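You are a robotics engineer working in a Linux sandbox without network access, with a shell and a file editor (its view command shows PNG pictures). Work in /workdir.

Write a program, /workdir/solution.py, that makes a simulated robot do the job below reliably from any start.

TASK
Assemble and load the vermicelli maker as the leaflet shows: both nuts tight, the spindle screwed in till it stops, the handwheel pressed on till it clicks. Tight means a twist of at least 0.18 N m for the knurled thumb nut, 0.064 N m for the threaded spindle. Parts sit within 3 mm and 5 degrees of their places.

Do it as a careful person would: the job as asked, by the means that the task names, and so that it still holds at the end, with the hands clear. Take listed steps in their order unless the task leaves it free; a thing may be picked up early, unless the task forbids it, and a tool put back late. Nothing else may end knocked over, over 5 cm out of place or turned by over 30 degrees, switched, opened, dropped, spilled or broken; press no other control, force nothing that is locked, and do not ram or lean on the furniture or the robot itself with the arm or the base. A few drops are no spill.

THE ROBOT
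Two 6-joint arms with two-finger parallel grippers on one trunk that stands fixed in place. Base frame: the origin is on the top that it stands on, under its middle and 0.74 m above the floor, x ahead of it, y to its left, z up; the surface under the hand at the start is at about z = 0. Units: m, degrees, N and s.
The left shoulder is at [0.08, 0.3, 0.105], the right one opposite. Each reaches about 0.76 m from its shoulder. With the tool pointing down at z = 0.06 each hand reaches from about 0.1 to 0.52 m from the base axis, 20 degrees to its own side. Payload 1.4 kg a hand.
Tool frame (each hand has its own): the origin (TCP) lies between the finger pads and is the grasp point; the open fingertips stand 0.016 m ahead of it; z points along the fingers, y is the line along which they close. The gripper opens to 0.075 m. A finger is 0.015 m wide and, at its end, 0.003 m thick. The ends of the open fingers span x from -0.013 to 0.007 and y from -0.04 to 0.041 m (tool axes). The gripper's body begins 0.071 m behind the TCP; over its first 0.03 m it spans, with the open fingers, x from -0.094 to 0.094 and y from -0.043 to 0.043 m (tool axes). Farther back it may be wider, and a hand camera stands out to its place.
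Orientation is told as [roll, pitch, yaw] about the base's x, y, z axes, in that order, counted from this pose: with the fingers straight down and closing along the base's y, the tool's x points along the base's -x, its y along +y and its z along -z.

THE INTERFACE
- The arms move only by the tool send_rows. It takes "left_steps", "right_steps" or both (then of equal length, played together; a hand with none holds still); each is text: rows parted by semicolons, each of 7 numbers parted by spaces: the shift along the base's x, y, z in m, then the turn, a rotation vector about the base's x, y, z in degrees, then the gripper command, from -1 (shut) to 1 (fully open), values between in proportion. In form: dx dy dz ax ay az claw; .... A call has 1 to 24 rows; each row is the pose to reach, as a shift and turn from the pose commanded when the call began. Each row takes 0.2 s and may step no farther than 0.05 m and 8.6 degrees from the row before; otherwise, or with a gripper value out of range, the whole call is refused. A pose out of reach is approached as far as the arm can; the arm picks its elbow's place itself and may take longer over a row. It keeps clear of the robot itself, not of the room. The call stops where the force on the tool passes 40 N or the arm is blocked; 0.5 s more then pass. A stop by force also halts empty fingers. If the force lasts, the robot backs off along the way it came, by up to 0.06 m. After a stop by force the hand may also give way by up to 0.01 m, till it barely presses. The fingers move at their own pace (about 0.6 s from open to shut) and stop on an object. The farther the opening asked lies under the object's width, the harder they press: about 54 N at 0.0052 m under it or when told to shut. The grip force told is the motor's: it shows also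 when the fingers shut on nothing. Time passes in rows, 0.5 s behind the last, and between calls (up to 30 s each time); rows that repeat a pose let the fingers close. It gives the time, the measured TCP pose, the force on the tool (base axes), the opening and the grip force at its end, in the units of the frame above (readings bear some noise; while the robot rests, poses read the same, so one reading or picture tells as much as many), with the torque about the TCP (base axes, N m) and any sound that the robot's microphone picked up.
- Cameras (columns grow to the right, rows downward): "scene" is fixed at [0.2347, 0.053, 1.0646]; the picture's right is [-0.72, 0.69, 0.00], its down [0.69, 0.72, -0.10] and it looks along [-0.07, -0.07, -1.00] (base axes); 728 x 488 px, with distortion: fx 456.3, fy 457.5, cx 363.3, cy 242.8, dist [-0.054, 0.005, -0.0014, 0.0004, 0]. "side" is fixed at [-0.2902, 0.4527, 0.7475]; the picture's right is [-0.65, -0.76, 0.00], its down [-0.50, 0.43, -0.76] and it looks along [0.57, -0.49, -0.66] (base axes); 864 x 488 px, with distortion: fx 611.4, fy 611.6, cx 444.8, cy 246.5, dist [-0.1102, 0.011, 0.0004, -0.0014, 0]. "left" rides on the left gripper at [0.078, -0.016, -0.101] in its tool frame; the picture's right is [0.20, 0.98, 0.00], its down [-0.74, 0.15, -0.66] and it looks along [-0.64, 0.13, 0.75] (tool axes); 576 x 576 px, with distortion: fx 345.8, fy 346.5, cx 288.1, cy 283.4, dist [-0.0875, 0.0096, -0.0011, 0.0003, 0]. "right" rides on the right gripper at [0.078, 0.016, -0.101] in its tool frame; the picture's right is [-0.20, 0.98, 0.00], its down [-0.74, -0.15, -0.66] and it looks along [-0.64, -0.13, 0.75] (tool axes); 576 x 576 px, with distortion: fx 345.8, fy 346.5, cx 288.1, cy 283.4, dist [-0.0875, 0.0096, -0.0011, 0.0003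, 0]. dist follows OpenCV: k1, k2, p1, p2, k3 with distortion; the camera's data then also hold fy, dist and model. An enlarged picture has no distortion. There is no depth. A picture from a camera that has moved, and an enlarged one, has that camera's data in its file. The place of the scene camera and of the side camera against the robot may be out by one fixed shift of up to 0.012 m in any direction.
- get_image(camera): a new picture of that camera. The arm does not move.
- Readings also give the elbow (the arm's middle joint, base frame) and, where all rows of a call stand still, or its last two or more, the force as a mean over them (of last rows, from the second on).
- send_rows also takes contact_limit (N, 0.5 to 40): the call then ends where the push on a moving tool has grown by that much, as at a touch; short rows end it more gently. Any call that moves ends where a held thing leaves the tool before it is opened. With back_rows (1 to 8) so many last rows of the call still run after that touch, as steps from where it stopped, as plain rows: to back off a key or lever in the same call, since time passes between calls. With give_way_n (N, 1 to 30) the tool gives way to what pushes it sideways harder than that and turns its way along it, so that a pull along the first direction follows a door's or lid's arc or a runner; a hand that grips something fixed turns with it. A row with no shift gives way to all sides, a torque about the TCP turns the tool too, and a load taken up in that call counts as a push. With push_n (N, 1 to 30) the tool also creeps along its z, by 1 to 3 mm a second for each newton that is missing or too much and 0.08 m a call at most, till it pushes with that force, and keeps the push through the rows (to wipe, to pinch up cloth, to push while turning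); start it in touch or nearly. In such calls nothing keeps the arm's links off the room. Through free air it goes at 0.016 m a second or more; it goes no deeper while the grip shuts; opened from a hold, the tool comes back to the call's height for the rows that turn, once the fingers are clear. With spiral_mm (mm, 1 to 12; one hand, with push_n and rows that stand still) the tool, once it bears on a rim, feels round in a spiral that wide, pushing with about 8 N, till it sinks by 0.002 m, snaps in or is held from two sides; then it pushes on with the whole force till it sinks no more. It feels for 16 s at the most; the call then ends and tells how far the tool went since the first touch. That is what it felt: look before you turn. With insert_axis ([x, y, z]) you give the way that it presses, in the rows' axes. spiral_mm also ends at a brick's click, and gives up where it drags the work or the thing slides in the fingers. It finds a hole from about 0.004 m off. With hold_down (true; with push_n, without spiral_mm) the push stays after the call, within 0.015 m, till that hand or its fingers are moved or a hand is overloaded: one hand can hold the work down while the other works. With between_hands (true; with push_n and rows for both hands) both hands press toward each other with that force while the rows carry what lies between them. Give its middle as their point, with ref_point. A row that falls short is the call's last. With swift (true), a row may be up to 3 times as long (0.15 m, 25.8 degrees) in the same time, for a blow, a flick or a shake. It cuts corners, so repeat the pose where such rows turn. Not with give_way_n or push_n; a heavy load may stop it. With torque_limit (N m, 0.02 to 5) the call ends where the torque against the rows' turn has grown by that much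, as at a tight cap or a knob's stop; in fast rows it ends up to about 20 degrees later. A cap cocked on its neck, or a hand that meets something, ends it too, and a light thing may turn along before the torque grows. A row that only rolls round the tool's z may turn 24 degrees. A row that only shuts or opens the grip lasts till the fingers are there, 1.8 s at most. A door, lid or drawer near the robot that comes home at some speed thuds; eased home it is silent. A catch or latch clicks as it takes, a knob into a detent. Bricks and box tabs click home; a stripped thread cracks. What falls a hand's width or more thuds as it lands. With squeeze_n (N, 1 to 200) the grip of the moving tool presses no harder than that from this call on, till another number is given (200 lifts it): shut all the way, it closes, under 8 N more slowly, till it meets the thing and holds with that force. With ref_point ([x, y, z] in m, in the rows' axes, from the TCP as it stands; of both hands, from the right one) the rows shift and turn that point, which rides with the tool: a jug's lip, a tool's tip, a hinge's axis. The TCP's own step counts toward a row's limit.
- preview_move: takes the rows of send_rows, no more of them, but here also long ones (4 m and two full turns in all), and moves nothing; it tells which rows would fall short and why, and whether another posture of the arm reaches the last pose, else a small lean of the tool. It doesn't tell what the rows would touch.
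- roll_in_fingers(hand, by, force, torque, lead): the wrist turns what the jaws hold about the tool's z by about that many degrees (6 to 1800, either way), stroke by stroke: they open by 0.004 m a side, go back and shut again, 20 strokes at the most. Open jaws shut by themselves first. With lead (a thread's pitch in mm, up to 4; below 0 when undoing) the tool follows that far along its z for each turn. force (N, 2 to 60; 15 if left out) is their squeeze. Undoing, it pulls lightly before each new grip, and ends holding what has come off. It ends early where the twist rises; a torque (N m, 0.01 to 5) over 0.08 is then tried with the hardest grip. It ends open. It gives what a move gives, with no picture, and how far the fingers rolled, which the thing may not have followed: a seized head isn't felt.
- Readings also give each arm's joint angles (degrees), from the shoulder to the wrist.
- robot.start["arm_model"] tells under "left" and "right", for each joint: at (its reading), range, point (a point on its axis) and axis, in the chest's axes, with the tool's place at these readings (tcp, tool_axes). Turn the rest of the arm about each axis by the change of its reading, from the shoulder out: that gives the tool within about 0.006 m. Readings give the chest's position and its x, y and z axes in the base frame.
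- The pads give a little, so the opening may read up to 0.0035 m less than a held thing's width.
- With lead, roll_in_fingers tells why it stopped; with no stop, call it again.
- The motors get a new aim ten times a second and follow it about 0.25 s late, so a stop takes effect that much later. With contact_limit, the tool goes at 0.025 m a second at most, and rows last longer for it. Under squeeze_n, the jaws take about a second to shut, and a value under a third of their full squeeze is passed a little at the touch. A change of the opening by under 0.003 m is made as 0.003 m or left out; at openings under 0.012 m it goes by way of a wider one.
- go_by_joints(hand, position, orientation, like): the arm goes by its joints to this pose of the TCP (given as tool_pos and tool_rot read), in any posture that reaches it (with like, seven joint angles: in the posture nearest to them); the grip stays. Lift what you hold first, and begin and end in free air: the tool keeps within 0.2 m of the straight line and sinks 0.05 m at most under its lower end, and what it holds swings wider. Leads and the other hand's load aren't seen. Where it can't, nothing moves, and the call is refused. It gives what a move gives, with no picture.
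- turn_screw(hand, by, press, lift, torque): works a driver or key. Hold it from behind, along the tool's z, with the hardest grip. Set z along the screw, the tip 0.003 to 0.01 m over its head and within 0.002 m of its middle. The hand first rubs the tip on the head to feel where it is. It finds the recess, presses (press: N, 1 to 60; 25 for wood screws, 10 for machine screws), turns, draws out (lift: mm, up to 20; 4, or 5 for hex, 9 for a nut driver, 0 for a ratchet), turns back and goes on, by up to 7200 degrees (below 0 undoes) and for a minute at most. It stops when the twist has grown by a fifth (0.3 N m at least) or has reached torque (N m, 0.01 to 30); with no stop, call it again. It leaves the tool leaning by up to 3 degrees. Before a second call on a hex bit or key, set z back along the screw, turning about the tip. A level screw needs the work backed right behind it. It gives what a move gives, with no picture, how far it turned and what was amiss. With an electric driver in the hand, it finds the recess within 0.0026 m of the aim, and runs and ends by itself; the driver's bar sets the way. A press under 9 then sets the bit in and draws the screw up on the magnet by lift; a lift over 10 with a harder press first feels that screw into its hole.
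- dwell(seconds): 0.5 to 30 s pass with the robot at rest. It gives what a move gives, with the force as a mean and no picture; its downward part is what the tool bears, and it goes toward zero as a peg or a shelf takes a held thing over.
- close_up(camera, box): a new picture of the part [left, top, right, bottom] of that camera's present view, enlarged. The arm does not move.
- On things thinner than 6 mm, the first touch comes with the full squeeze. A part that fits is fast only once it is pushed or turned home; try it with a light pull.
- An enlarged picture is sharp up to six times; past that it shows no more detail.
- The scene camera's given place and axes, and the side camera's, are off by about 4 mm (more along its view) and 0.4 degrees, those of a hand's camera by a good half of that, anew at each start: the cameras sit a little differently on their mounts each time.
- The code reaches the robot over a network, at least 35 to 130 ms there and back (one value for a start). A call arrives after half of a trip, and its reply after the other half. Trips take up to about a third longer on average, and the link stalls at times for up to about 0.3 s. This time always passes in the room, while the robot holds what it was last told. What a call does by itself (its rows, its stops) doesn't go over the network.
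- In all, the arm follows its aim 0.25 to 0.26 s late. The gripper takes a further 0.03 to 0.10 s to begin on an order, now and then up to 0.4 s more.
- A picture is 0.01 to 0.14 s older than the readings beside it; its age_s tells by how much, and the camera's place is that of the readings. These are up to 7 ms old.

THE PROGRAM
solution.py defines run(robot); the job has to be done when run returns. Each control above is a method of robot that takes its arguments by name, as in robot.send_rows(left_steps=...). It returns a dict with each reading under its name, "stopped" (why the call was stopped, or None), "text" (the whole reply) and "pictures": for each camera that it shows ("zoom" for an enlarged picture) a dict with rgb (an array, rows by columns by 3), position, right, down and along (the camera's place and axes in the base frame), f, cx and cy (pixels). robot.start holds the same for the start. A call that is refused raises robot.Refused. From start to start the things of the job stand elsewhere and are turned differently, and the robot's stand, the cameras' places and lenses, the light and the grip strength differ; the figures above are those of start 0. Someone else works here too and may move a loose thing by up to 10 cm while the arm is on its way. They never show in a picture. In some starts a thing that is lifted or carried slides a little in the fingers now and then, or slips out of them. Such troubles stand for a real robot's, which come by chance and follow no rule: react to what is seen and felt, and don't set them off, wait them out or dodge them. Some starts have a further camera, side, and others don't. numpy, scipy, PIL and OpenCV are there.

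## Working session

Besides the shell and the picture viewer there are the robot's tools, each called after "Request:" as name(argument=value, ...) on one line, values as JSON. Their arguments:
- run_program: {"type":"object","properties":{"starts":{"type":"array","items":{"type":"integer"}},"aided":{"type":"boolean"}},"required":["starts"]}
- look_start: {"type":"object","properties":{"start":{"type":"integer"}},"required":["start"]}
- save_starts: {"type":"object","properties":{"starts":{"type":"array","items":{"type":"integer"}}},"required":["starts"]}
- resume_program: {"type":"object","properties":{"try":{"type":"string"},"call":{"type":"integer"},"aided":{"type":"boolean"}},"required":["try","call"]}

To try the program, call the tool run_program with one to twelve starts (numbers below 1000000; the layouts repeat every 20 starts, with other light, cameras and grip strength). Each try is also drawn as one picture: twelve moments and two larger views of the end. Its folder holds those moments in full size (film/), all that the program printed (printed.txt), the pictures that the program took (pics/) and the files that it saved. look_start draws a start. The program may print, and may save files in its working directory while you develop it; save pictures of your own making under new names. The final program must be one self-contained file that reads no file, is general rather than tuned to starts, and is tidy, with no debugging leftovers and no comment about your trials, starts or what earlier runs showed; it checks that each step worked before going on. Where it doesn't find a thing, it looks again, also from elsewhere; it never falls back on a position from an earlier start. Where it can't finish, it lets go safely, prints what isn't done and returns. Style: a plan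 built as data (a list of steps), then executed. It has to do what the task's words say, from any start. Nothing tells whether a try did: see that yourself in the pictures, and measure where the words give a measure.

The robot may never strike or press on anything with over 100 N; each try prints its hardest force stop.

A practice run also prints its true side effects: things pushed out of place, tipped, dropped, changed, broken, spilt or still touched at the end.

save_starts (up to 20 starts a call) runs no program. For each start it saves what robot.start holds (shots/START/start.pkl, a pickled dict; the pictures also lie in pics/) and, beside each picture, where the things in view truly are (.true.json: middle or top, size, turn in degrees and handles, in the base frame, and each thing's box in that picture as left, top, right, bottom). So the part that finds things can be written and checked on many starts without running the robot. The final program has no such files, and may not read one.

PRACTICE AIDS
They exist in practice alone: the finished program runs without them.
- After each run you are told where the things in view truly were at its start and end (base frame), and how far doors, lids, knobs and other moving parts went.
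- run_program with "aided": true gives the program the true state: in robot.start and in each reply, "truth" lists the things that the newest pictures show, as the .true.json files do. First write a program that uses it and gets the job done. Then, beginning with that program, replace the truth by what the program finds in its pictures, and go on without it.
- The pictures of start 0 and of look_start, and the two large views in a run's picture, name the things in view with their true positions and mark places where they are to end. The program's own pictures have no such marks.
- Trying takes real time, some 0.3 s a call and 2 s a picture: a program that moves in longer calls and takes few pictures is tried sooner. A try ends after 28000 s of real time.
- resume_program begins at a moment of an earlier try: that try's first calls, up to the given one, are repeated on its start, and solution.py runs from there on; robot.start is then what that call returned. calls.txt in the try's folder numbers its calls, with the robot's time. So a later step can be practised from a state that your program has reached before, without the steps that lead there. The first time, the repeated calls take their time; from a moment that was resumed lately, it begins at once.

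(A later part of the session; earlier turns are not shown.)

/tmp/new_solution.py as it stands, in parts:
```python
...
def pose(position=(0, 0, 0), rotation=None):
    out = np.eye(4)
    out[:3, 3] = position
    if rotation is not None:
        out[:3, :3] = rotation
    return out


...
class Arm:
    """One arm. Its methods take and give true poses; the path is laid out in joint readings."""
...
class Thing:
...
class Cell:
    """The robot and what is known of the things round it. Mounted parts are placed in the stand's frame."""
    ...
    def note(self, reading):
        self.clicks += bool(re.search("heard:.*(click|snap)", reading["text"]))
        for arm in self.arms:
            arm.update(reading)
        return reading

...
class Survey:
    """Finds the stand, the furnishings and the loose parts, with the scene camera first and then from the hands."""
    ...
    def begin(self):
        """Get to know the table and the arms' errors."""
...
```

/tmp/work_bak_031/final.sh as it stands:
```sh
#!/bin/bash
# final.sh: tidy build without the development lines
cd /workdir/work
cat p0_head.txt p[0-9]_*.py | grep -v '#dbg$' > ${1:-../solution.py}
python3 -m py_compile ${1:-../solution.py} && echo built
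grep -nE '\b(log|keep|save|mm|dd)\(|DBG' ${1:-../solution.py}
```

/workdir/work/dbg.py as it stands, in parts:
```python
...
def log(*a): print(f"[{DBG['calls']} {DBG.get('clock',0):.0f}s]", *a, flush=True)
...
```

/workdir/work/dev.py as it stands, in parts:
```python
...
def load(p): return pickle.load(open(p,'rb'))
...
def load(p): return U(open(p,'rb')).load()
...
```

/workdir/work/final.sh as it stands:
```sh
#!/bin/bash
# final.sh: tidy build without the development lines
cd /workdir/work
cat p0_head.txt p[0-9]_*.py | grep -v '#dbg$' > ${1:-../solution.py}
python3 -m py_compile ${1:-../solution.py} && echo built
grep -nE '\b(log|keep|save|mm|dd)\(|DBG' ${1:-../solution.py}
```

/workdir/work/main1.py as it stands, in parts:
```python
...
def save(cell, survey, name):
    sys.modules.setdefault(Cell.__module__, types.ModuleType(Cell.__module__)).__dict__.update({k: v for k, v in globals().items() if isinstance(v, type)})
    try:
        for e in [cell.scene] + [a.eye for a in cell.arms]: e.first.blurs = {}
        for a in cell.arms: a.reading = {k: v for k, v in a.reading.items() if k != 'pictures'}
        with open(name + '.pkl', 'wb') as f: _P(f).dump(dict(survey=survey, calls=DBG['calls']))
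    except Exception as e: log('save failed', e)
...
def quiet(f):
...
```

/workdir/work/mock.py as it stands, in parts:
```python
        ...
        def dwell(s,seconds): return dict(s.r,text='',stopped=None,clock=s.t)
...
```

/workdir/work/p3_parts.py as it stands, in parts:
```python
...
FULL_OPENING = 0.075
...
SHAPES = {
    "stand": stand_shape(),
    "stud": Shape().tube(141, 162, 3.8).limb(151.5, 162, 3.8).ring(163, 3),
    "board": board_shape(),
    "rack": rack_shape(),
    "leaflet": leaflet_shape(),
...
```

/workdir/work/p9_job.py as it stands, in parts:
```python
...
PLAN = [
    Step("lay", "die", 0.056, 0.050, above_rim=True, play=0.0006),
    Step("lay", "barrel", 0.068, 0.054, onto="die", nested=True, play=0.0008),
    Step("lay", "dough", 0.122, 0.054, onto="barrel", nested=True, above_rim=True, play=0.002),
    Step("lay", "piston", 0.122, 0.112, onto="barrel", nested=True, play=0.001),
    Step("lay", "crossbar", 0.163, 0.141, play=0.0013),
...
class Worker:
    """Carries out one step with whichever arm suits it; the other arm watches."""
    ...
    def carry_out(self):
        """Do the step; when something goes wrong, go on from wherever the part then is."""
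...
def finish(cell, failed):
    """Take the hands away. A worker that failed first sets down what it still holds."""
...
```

```bash
cd /workdir/work; cat build.sh dbg.py | head -70; ls ../shots/167; sed -n 300,312p ../runs/031_start167/calls.txt
```

```text
#!/bin/bash
# build.sh <main file>: development build
cd /workdir/work
cat p[0-9]_*.py dbg.py main1.py "$1" > ../solution.py
python3 -m py_compile ../solution.py && echo built


# ================================================================ development only
import pickle, time, os, sys, types
np.set_printoptions(precision=4, suppress=True, linewidth=200)
DBG = dict(calls=0, fits=0)
def mm(v): return np.round(np.asarray(v) * 1e3, 1)
def dd(a, b): return np.round(difference(a, b) * [1e3, 1e3, 1e3, 1, 1, 1], 1)
def log(*a): print(f"[{DBG['calls']} {DBG.get('clock',0):.0f}s]", *a, flush=True)
class Counting:
    def __init__(s, robot): s._r = robot; s.start = robot.start; s.Refused = robot.Refused
    def __getattr__(s, name):
        f = getattr(s._r, name)
        def call(**k):
            DBG['calls'] += 1; t0 = time.time(); r = f(**k); DBG['wall ' + name] = DBG.get('wall ' + name, 0) + time.time() - t0; DBG['n ' + name] = DBG.get('n ' + name, 0) + 1; DBG['clock'] = r.get('clock', DBG.get('clock', 0)); DBG['truth'] = r.get('truth', DBG.get('truth'))
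            if name == 'send_rows':
                extra = [l for l in r['text'].split('\n') if l and not l.startswith(('clock', 'left_', 'right_', 'chest', 'left joints', 'right joints'))]
                if extra: log('  robot:', ' | '.join(extra)[:400])
            return r
        return call
def keep(tag, shape, T, views, blockers=(), **more):
    os.makedirs('fits', exist_ok=True); DBG['fits'] += 1
    for k, v in enumerate(views):
        im = v.rgb.copy()
        for u, w in Outline(shape, T, v, blockers, spacing=6).pixels: cv2.circle(im, (int(u * 16), int(w * 16)), 12, (255, 0, 255), -1, cv2.LINE_AA, 4)
        cv2.imwrite(f"fits/{DBG['calls']:04d}_{DBG['fits']:03d}_{tag}_{k}.jpg", im[:, :, ::-1])
    if tag[:4] in ('see', 'load', 'part') or tag[:3] in ('see',) or tag[:2] == 'id':
        sys.modules.setdefault(Cell.__module__, types.ModuleType(Cell.__module__)).__dict__.update({k: v for k, v in globals().items() if isinstance(v, type)})
        pickle.dump(dict(tag=tag, T=T, views=[dict(rgb=cv2.imencode('.jpg', v.rgb, [1, 97])[1], T=v.T, f=v.f, centre=v.centre) for v in views], blockers=list(blockers), shape=shape, **more), open(f"fits/{DBG['calls']:04d}_{DBG['fits']:03d}_{tag}.pkl", 'wb'))
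pics
start.pkl
300 601.3 s send_rows
301 601.4 s close_up
302 604.1 s send_rows
303 605.7 s dwell
304 606.6 s send_rows
305 607.9 s send_rows
306 609.8 s send_rows
307 610.7 s send_rows
308 611.5 s send_rows
309 612.4 s send_rows
310 614.4 s send_rows
311 614.5 s get_image
312 614.7 s close_up
```

```bash
cd /workdir/work; cat > m_edge.py <<'E'
def edge_test(robot):
    robot.start = pickle.load(open('/workdir/shots/167/start.pkl', 'rb'))
    cell = Cell(robot); cell.note(robot.dwell(seconds=.5))
    for arm in cell.arms:
        tuck = np.array([-25.0 if arm.side == "left" else -45.0, -50, 110, 70, 90, 0])
        log(arm.side, arm.q, arm.gap); arm.aim = tuck if np.abs(arm.q - tuck).max() < 3 else arm.q
        arm.opening = min(arm.gap, FULL_OPENING)
    for step in PLAN[:4]:
        cell.mounted[step.part] = Thing(step.kind, SHAPES[step.kind], pose([0, 0, step.place]))
    survey = Survey(cell); glide = Arm.glide; Arm.glide = lambda s, g: None
    survey.begin(); Arm.glide = glide
    save(cell, survey, 'before_4')
    worker = Worker(survey, PLAN[4]); worker.ATTEMPTS = 3
    try: worker.carry_out(); log('DONE'); worker = None
    except Trouble as t: log('FAILED', t)
    finish(cell, worker)
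run = quiet(edge_test)
E
./build.sh m_edge.py
```

```text
built
```

Request:
resume_program(try="031_start167", call=310)

```text
start 167: the program ran to its end; ended at 989 s after 199 calls; force stops 0; side effects: none; picture: runs/033_start167/film.png
truly, at the start (base frame, m): brass noodle die middle [0.374, 0.128, 0.017], turned 80.0 degrees; press barrel middle [0.229, 0.259, 0.039], turned -29.0 degrees; roll of rice dough middle [0.415, 0.314, 0.037], turned 109.0 degrees; press piston middle [0.396, 0.209, 0.02], turned -18.0 degrees; press crossbar middle [0.485, -0.316, 0.016], turned -2.0 degrees; knurled thumb nut middle [0.374, -0.224, 0.016], turned 124.0 degrees; knurled thumb nut middle [0.251, -0.162, 0.016], turned -88.0 degrees; threaded spindle middle [0.37, -0.3, 0.055], turned -90.0 degrees; press handwheel middle [0.381, -0.148, 0.021], turned -91.0 degrees; spindle board middle [0.375, -0.225, 0.019], turned -90.0 degrees; barrel board middle [0.375, 0.215, 0.004], turned -90.0 degrees; pink napkin middle [0.433, 0.448, 0.019], its own corners [[0.414, 0.392, 0.001], [0.327, 0.424, 0.017], [0.383, 0.493, 0.001], [0.559, 0.398, 0.006]], 26% lying open; yellow t-shirt middle [0.441, -0.467, 0.032], its own corners (two of the hem, then the upper outer ends) [[0.339, -0.494, 0.002], [0.428, -0.509, 0.001], [0.514, -0.539, 0.003], [0.403, -0.374, 0.001]], the middle of its top edge [0.537, -0.433, 0.009], 23% lying open; vermicelli maker stand middle [0.31, -0.005, 0.082], turned -90.0 degrees; vermicelli maker leaflet middle [0.626, 0.021, 0.133], turned -92.0 degrees; red gift box inner wall middle [0.58, 0.209, -0.193], turned to -0.0 degrees (shut 90.0, open 0.0)
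truly, at the end (base frame, m): brass noodle die middle [0.309, -0.005, 0.059], turned 63.0 degrees; press barrel middle [0.31, -0.005, 0.088], turned -143.0 degrees; roll of rice dough middle [0.31, -0.004, 0.083], turned 59.0 degrees; press piston middle [0.31, -0.006, 0.124], turned -57.0 degrees; press crossbar middle [0.309, -0.006, 0.149], turned 90.0 degrees; knurled thumb nut middle [0.374, -0.224, 0.016], turned 124.0 degrees; knurled thumb nut middle [0.251, -0.162, 0.016], turned -88.0 degrees; threaded spindle middle [0.37, -0.3, 0.055], turned -90.0 degrees; press handwheel middle [0.381, -0.148, 0.021], turned -91.0 degrees; barrel board middle [0.375, 0.215, 0.004], turned -90.0 degrees; pink napkin middle [0.433, 0.448, 0.019], its own corners [[0.414, 0.392, 0.001], [0.327, 0.424, 0.017], [0.383, 0.493, 0.001], [0.559, 0.398, 0.006]], 26% lying open; yellow t-shirt middle [0.441, -0.467, 0.032], its own corners (two of the hem, then the upper outer ends) [[0.339, -0.495, 0.002], [0.428, -0.509, 0.001], [0.514, -0.539, 0.003], [0.403, -0.374, 0.001]], the middle of its top edge [0.537, -0.433, 0.009], 23% lying open; spindle board middle [0.375, -0.225, 0.019], turned -90.0 degrees; vermicelli maker stand middle [0.31, -0.005, 0.082], turned -90.0 degrees
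truly, parts that move: red gift box inner wall turns from 90 (shut) to 0 (open) degrees: -0 at the start, -0 to -0 on the way, -0 at the end; red gift box lid flap turns from 90 (shut) to 0 (open) degrees: 0 at the start, 0 to 0 on the way, 0 at the end; red gift box front wall turns from 90 (shut) to 0 (open) degrees: -0 at the start, -0 to -0 on the way, -0 at the end; red gift box wall top turns from 90 (shut) to 0 (open) degrees: -0 at the start, -0 to -0 on the way, -0 at the end; red gift box back wall turns from 90 (shut) to 0 (open) degrees: -0 at the start, -0 to -0 on the way, -0 at the end; red gift box lid turns from 90 (shut) to 0 (open) degrees: -0 at the start, -0 to -0 on the way, -0 at the end
```

```bash
cd /workdir/runs/033_start167; grep -v "review\|found \|route" log.txt | cut -c1-170 | tail -75; cd /workdir/work; ./final.sh; python3 /tmp/unused.py ../solution.py
```

```text
[59 719s]   see crossbar 0.71 249 [ 0.7 -3.2 -1.6 -6.8  5.5  0.2] z 25.8 tilt 108.3
[59 719s]   worth 17.9 17.0
[61 730s]   at [-0.2  0.1  0.9 -0.1 -0.1  0. ]
[63 732s]   gap 15.6 57.6
[65 735s]   load crossbar 0.83 204 [  8.9  -0.8   5.9   1.8 -10.7  -1.6] gap 15.6
[65 735s]   sits 0.1 2
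[66 742s]   robot: stopped in row 9 (right hand): the held thing left the tool; the commanded pose is now the measured one
lay the crossbar: the right arm was stopped: stopped in row 9 (right hand): the held thing left the tool; the commanded pose is now the measured one
[66 742s] TROUBLE the right arm was stopped: stopped in row 9 (right hand): the held thing left the tool; the commanded pose is now the measured one
[84 753s]   stand 0.82 [-0.1 -0.   0.1 -0.   0.   0. ]
[99 753s]   option crossbar 0.39 111 [ 193.6 -428.2   22.7] 89 -0.2
[100 753s]   option crossbar 0.4 343 [ 317.7 -108.4   35.1] 95 8.6
[101 753s]   option crossbar 0.19 245 [308.6  90.3  32.2] 10 12.0
[102 753s]   option crossbar 0.25 289 [326.2 -98.3  24.4] 3 4.8
[103 753s]   option crossbar 0.42 259 [249.8 -12.   28. ] 93 11.0
[104 753s]   option crossbar 0.4 57 [ 192.5 -465.4   16.7] 7 -0.4
[108 785s]   option crossbar 0.6 290 [ 257.4 -476.9   22.3] 92 -0.3
[109 785s]   option crossbar 0.82 227 [ 249.9 -474.9   24.3] 90 6.3
[109 785s]   turning right 0.008 90 18.4 53 [ 186.3 -140.9   11.2]
[112 804s]   see crossbar 0.83 237 [-2.9  2.1 -8.1 -9.2 -2.4  0.5] z 16.1 tilt 94.4
[112 804s]   worth 18.4 17.4
[114 808s]   see crossbar 0.81 243 [ 0.5  0.3 -0.1  2.2 -2.5  0. ] z 16.0 tilt 91.1
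[114 808s]   worth 18.4 17.6
[116 818s]   at [ 0.2 -0.3  0.3 -0.2 -0.1  0. ]
[118 820s]   gap 16.0 58.6
[120 822s]   load crossbar 0.86 165 [ 0.5 -0.1  0.  -0.1  0.1  0.2] gap 16.0
[120 822s]   sits 0.2 0
[125 844s]   set down [ 0.6 -1.4  2.6 -0.6 -0.   0.1] 53
[145 855s]   option crossbar 0.48 93 [ 186.2 -451.8   14.8] 93 1.0
[146 855s]   option crossbar 0.44 348 [ 323.4 -107.7   27.9] 85 -0.1
[147 855s]   option crossbar 0.2 213 [308.4  91.1  24.1] 3 13.2
[148 855s]   option crossbar 0.43 258 [249.9 -12.   27.7] 93 10.9
[149 855s]   option crossbar 0.26 268 [320.  -94.7  38. ] 88 11.5
[150 855s]   option crossbar 0.5 69 [ 199.3 -467.1   24. ] 94 1.7
[154 880s]   option crossbar 0.91 230 [ 238.4 -502.2    8.8] 1 -0.2
[154 880s]   hold right 0.011 20 10.8 17.0
[154 880s]   hold right 0.011 25 10.5 17.6
[154 880s]   hold right 0.011 30 9.7 17.6
[154 880s]   hold right 0.011 35 7.5 17.6
[157 889s]   see crossbar 0.93 233 [-0.2  1.2  0.8  0.3 -0.3  0.1] z 1.7 tilt 0.8
[157 889s]   worth 10.8 11.8
[159 892s]   see crossbar 0.9 243 [ 0.2  0.7 -0.1  0.  -0.  -0. ] z 1.6 tilt 0.8
[159 892s]   worth 10.8 11.8
[163 911s]   at [-0.  -1.3  0.8 -0.2 -0.2 -0.1]
[165 914s]   gap 27.7 58.1
[167 916s]   load crossbar 0.9 187 [ 1.2 -0.1 -0.3  0.4  0.2 -0.1] gap 27.7
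[167 916s]   sits 0.1 0
[172 935s]   load crossbar 0.88 188 [ 0.1 -0.  -0.   0.1  0.1 -0.1] gap 27.7
[172 935s]   sits 0.1 1
[173 935s]   wide left 0.82 488 [0.2 1.  0.3 0.1 0.1 0.3]
[174 935s]   near left 0.83 403 [-0.1  0.1  0.   0.   0.   0. ]
[175 935s]   wide right 0.67 206 [-0.7  1.   0.8  0.3  0.1  0.2]
[176 935s]   near right 0.73 117 [ 0.1 -0.1 -0.1  0.  -0.  -0. ]
[176 935s]   part 0.89 [0.91, 0.86] 408 [-0.2 -0.3  0.2 -0.   0.8 -0. ] at [-0.3 -4.4  8.3] tilt 2.9 1
[176 935s]   part 0.89 [0.91, 0.86] 408 [-0.2 -0.3  0.2 -0.   0.8 -0. ] at [-0.3 -4.4  8.3] tilt 2.9 7
[176 935s]   part 0.89 [0.91, 0.86] 408 [-0.2 -0.3  0.2 -0.   0.8 -0. ] at [-0.3 -4.4  8.3] tilt 2.9 1
[180 951s]   near left 0.84 378 [-0.6 -0.6  0.3 -0.  -0.  -0. ]
[181 951s]   near right 0.75 115 [ 0.5 -0.4 -0.2  0.  -0.  -0.1]
[181 951s]   part 0.89 [0.89, 0.89] 404 [ 0.1  0.2 -0.3  0.6 -0.2 -0. ] at [-1.2 -1.4  2.8] tilt 0.3 1
[184 961s]   near left 0.84 384 [-0.1 -0.  -0.1 -0.   0.   0. ]
[185 961s]   near right 0.74 120 [ 0.6 -0.6 -0.3  0.  -0.  -0. ]
[185 961s]   part 0.89 [0.9, 0.89] 403 [-0.  -0.1  0.   0.1  0.   0. ] at [-0.1 -0.3  5. ] tilt 0.1 1
[186 965s]   lowered [-0.8  0.3 -3.3 -0.5  0.4  0.3] [-0.1, 1.0, -2.7]
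[187 965s]   near left 0.85 371 [-0.1  0.1 -0.   0.   0.   0. ]
[188 965s]   near right 0.72 117 [-0.4  0.4  0.3 -0.  -0.  -0. ]
[188 965s]   part 0.88 [0.88, 0.87] 396 [ 0.  -0.2  0.2  0.1 -0.1 -0. ] at [-0.5 -0.5 -7.4] tilt 0.5 1
[189 971s]   lowered [-0.5 -0.1  0.2 -0.1  0.1  0.1] [2.3, 2.4, 0.6]
[190 971s]   near left 0.84 356 [-0.   0.1 -0.   0.   0.  -0. ]
[191 971s]   near right 0.72 154 [-0.1 -0.1  0.3 -0.1 -0.   0. ]
[191 971s]   part 0.88 [0.88, 0.88] 355 [-0.   0.2  0.2  0.1  0.1  0. ] at [ -0.5   0.  -22. ] tilt 0.3 1
[195 978s]   near left 0.83 358 [-0.2 -0.3 -0.1 -0.   0.  -0. ]
[196 978s]   near right 0.73 157 [ 0.5 -0.5 -0.1 -0.1 -0.  -0. ]
[196 978s]   part 0.88 [0.88, 0.87] 438 [-0.5 -0.3 -0.1 -0.   0.  -0.1] at [ -0.5  -0.3 -22.1] tilt 0.0 7
[196 978s] DONE
{'wall dwell': 11, 'n dwell': 2, 'wall get_image': 20, 'n get_image': 10, 'wall close_up': 460, 'n close_up': 106, 'wall send_rows': 985, 'n send_rows': 81} cpu 141
built
attrs never read []
longest line 130 lines >130: 0
```

View /workdir/runs/033_start167/film.png

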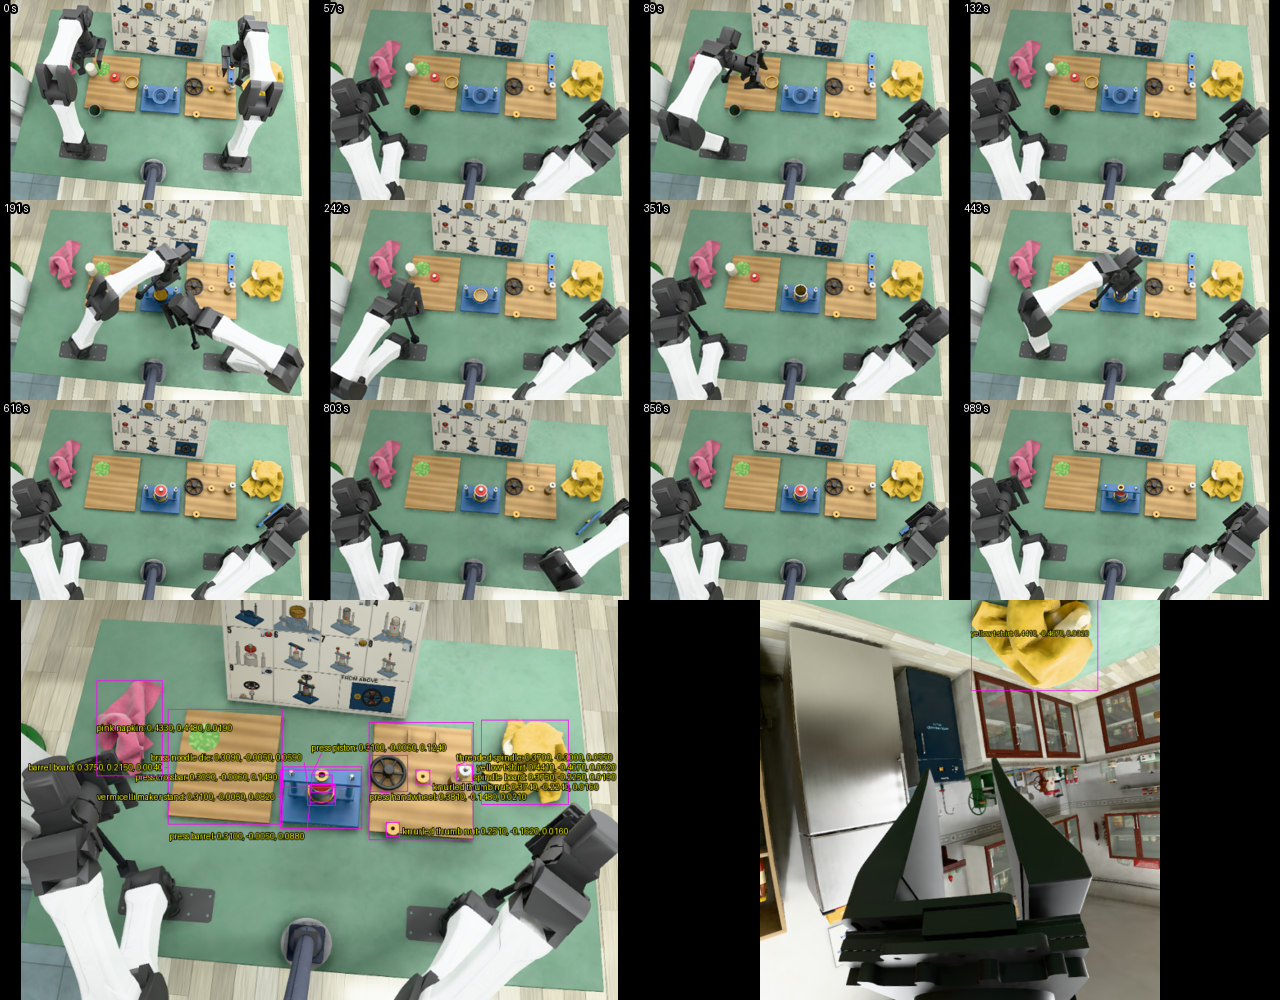

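```bash
cd /workdir/runs; for r in 030 031; do for d in ${r}_*; do echo "$d $(stat -c %y $d/pics/000_scene.png | cut -c12-19) $(stat -c %y $d/film.png | cut -c12-19) $(stat -c %y $d/calls.txt | cut -c12-19)"; done; done; cd ../work; diff ../solution.py solution_031.txt; timeout 400 python3 t_plan.py 7 16 | cut -c1-250
```

```text
030_start144 00:00:00 00:00:00 00:00:00
030_start146 00:00:00 00:00:00 00:00:00
030_start148 00:00:00 00:00:00 00:00:00
030_start151 00:00:00 00:00:00 00:00:00
030_start152 00:00:00 00:00:00 00:00:00
030_start153 00:00:00 00:00:00 00:00:00
030_start154 00:00:00 00:00:00 00:00:00
030_start155 00:00:00 00:00:00 00:00:00
030_start157 00:00:00 00:00:00 00:00:00
030_start158 00:00:00 00:00:00 00:00:00
030_start162 00:00:00 00:00:00 00:00:00
030_start181 00:00:00 00:00:00 00:00:00
031_start164 00:00:00 00:00:00 00:00:00
031_start165 00:00:00 00:00:00 00:00:00
031_start167 00:00:00 00:00:00 00:00:00
031_start169 00:00:00 00:00:00 00:00:00
031_start170 00:00:00 00:00:00 00:00:00
031_start175 00:00:00 00:00:00 00:00:00
031_start176 00:00:00 00:00:00 00:00:00
031_start179 00:00:00 00:00:00 00:00:00
031_start180 00:00:00 00:00:00 00:00:00
031_start182 00:00:00 00:00:00 00:00:00
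031_start183 00:00:00 00:00:00 00:00:00
031_start201 00:00:00 00:00:00 00:00:00
433,436c433
<     """A way to hold a part: how high over its foot the pads sit, how wide it is there and the usual leans (m, degrees).
< 
<     With edge, the fingers come over one of the part's long edges and take it by its faces, that far from its middle.
<     """
---
>     """A way to hold a part: how high over its foot the pads sit, how wide it is there and the usual leans (m, degrees)."""
443d439
<     edge: float = 0.0
447,448c443,444
<         R = rot([0, 90 * np.sign(self.edge), 0]) @ leaning(spin, lean)
<         return pose((self.edge, 0, self.pads) + R[:, 1] * sideways - R @ PAD, R)
---
>         R = leaning(spin, lean)
>         return pose(self.pads * UP + R[:, 1] * sideways - R @ PAD, R)
459,460c455
<     "crossbar": [Grip(0.011, 0.028, (15, 20, 25, 30, 35), spins=(-90, 90)), Grip(0.004, 0.028, spins=(-90, 90)),
<                  Grip(0.008, 0.016, spins=(-90, 90), edge=0.007), Grip(0.008, 0.016, spins=(-90, 90), edge=-0.007)],
---
>     "crossbar": [Grip(0.011, 0.028, (15, 20, 25, 30, 35), spins=(-90, 90)), Grip(0.004, 0.028, spins=(-90, 90))],
1773,1774c1768
<                 from_above = hold.tool[2, 2] < 0.2 and not hold.grip.edge
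<                 placing = self.placing(arm, hold.grip, inv(hold.tool), [part])[0] if from_above else -np.inf
---
>                 placing = self.placing(arm, hold.grip, inv(hold.tool), [part])[0] if hold.tool[2, 2] < 0.2 else -np.inf
1784,1787c1778
<         """The poses in which the hand can set the part down; the most upright first.
< 
<         A part that is held by its faces is leaned over on its edge, so far that it sinks flat when it is let go.
<         """
---
>         """The tool's leans at which it can set the part down, each with the part's pose; the most upright first."""
1789,1792c1780,1781
<         leaned = [leaning(0, lean) @ held[:3, :3] for lean in range(-60, 61, 5)]
<         on_edge = [rot([0, 0, yaw]) @ rot([0, -53 * np.sign(grip.edge), 0]) for yaw in (-90, 90)]
<         for R in on_edge if grip.edge else leaned:
<             T = lying_on(self.shape, R, np.zeros(3))
---
>         for lean in range(-60, 61, 5):
>             T = lying_on(self.shape, leaning(0, lean) @ held[:3, :3], np.zeros(3))
7 33s die l5 16/10 | bar l10 17/17 | dou l20 18/10 | pis l15 18/16 | cro TURN [('right', 0.011, 0, np.float64(9.6), 0, array([ 240. , -499.9,    0. ]))] | nut r15 12/17 | ~130@40/130@25 | nut r20 12/16 | ~130@25/130@40 | spi r30 18/18 | ~120@45/120@4
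16 34s die l5 17/10 | bar l20 18/18 | dou l20 18/10 | pis l15 18/16 | cro TURN [('right', 0.011, 10, np.float64(8.1), 0, array([ 240. , -499.9,    0. ]))] | nut r30 11/18 | ~130@40/130@25 | nut(33) r30 9/18 | ~130@25/130@40 | spi r30 18/18 | ~120@45/
```

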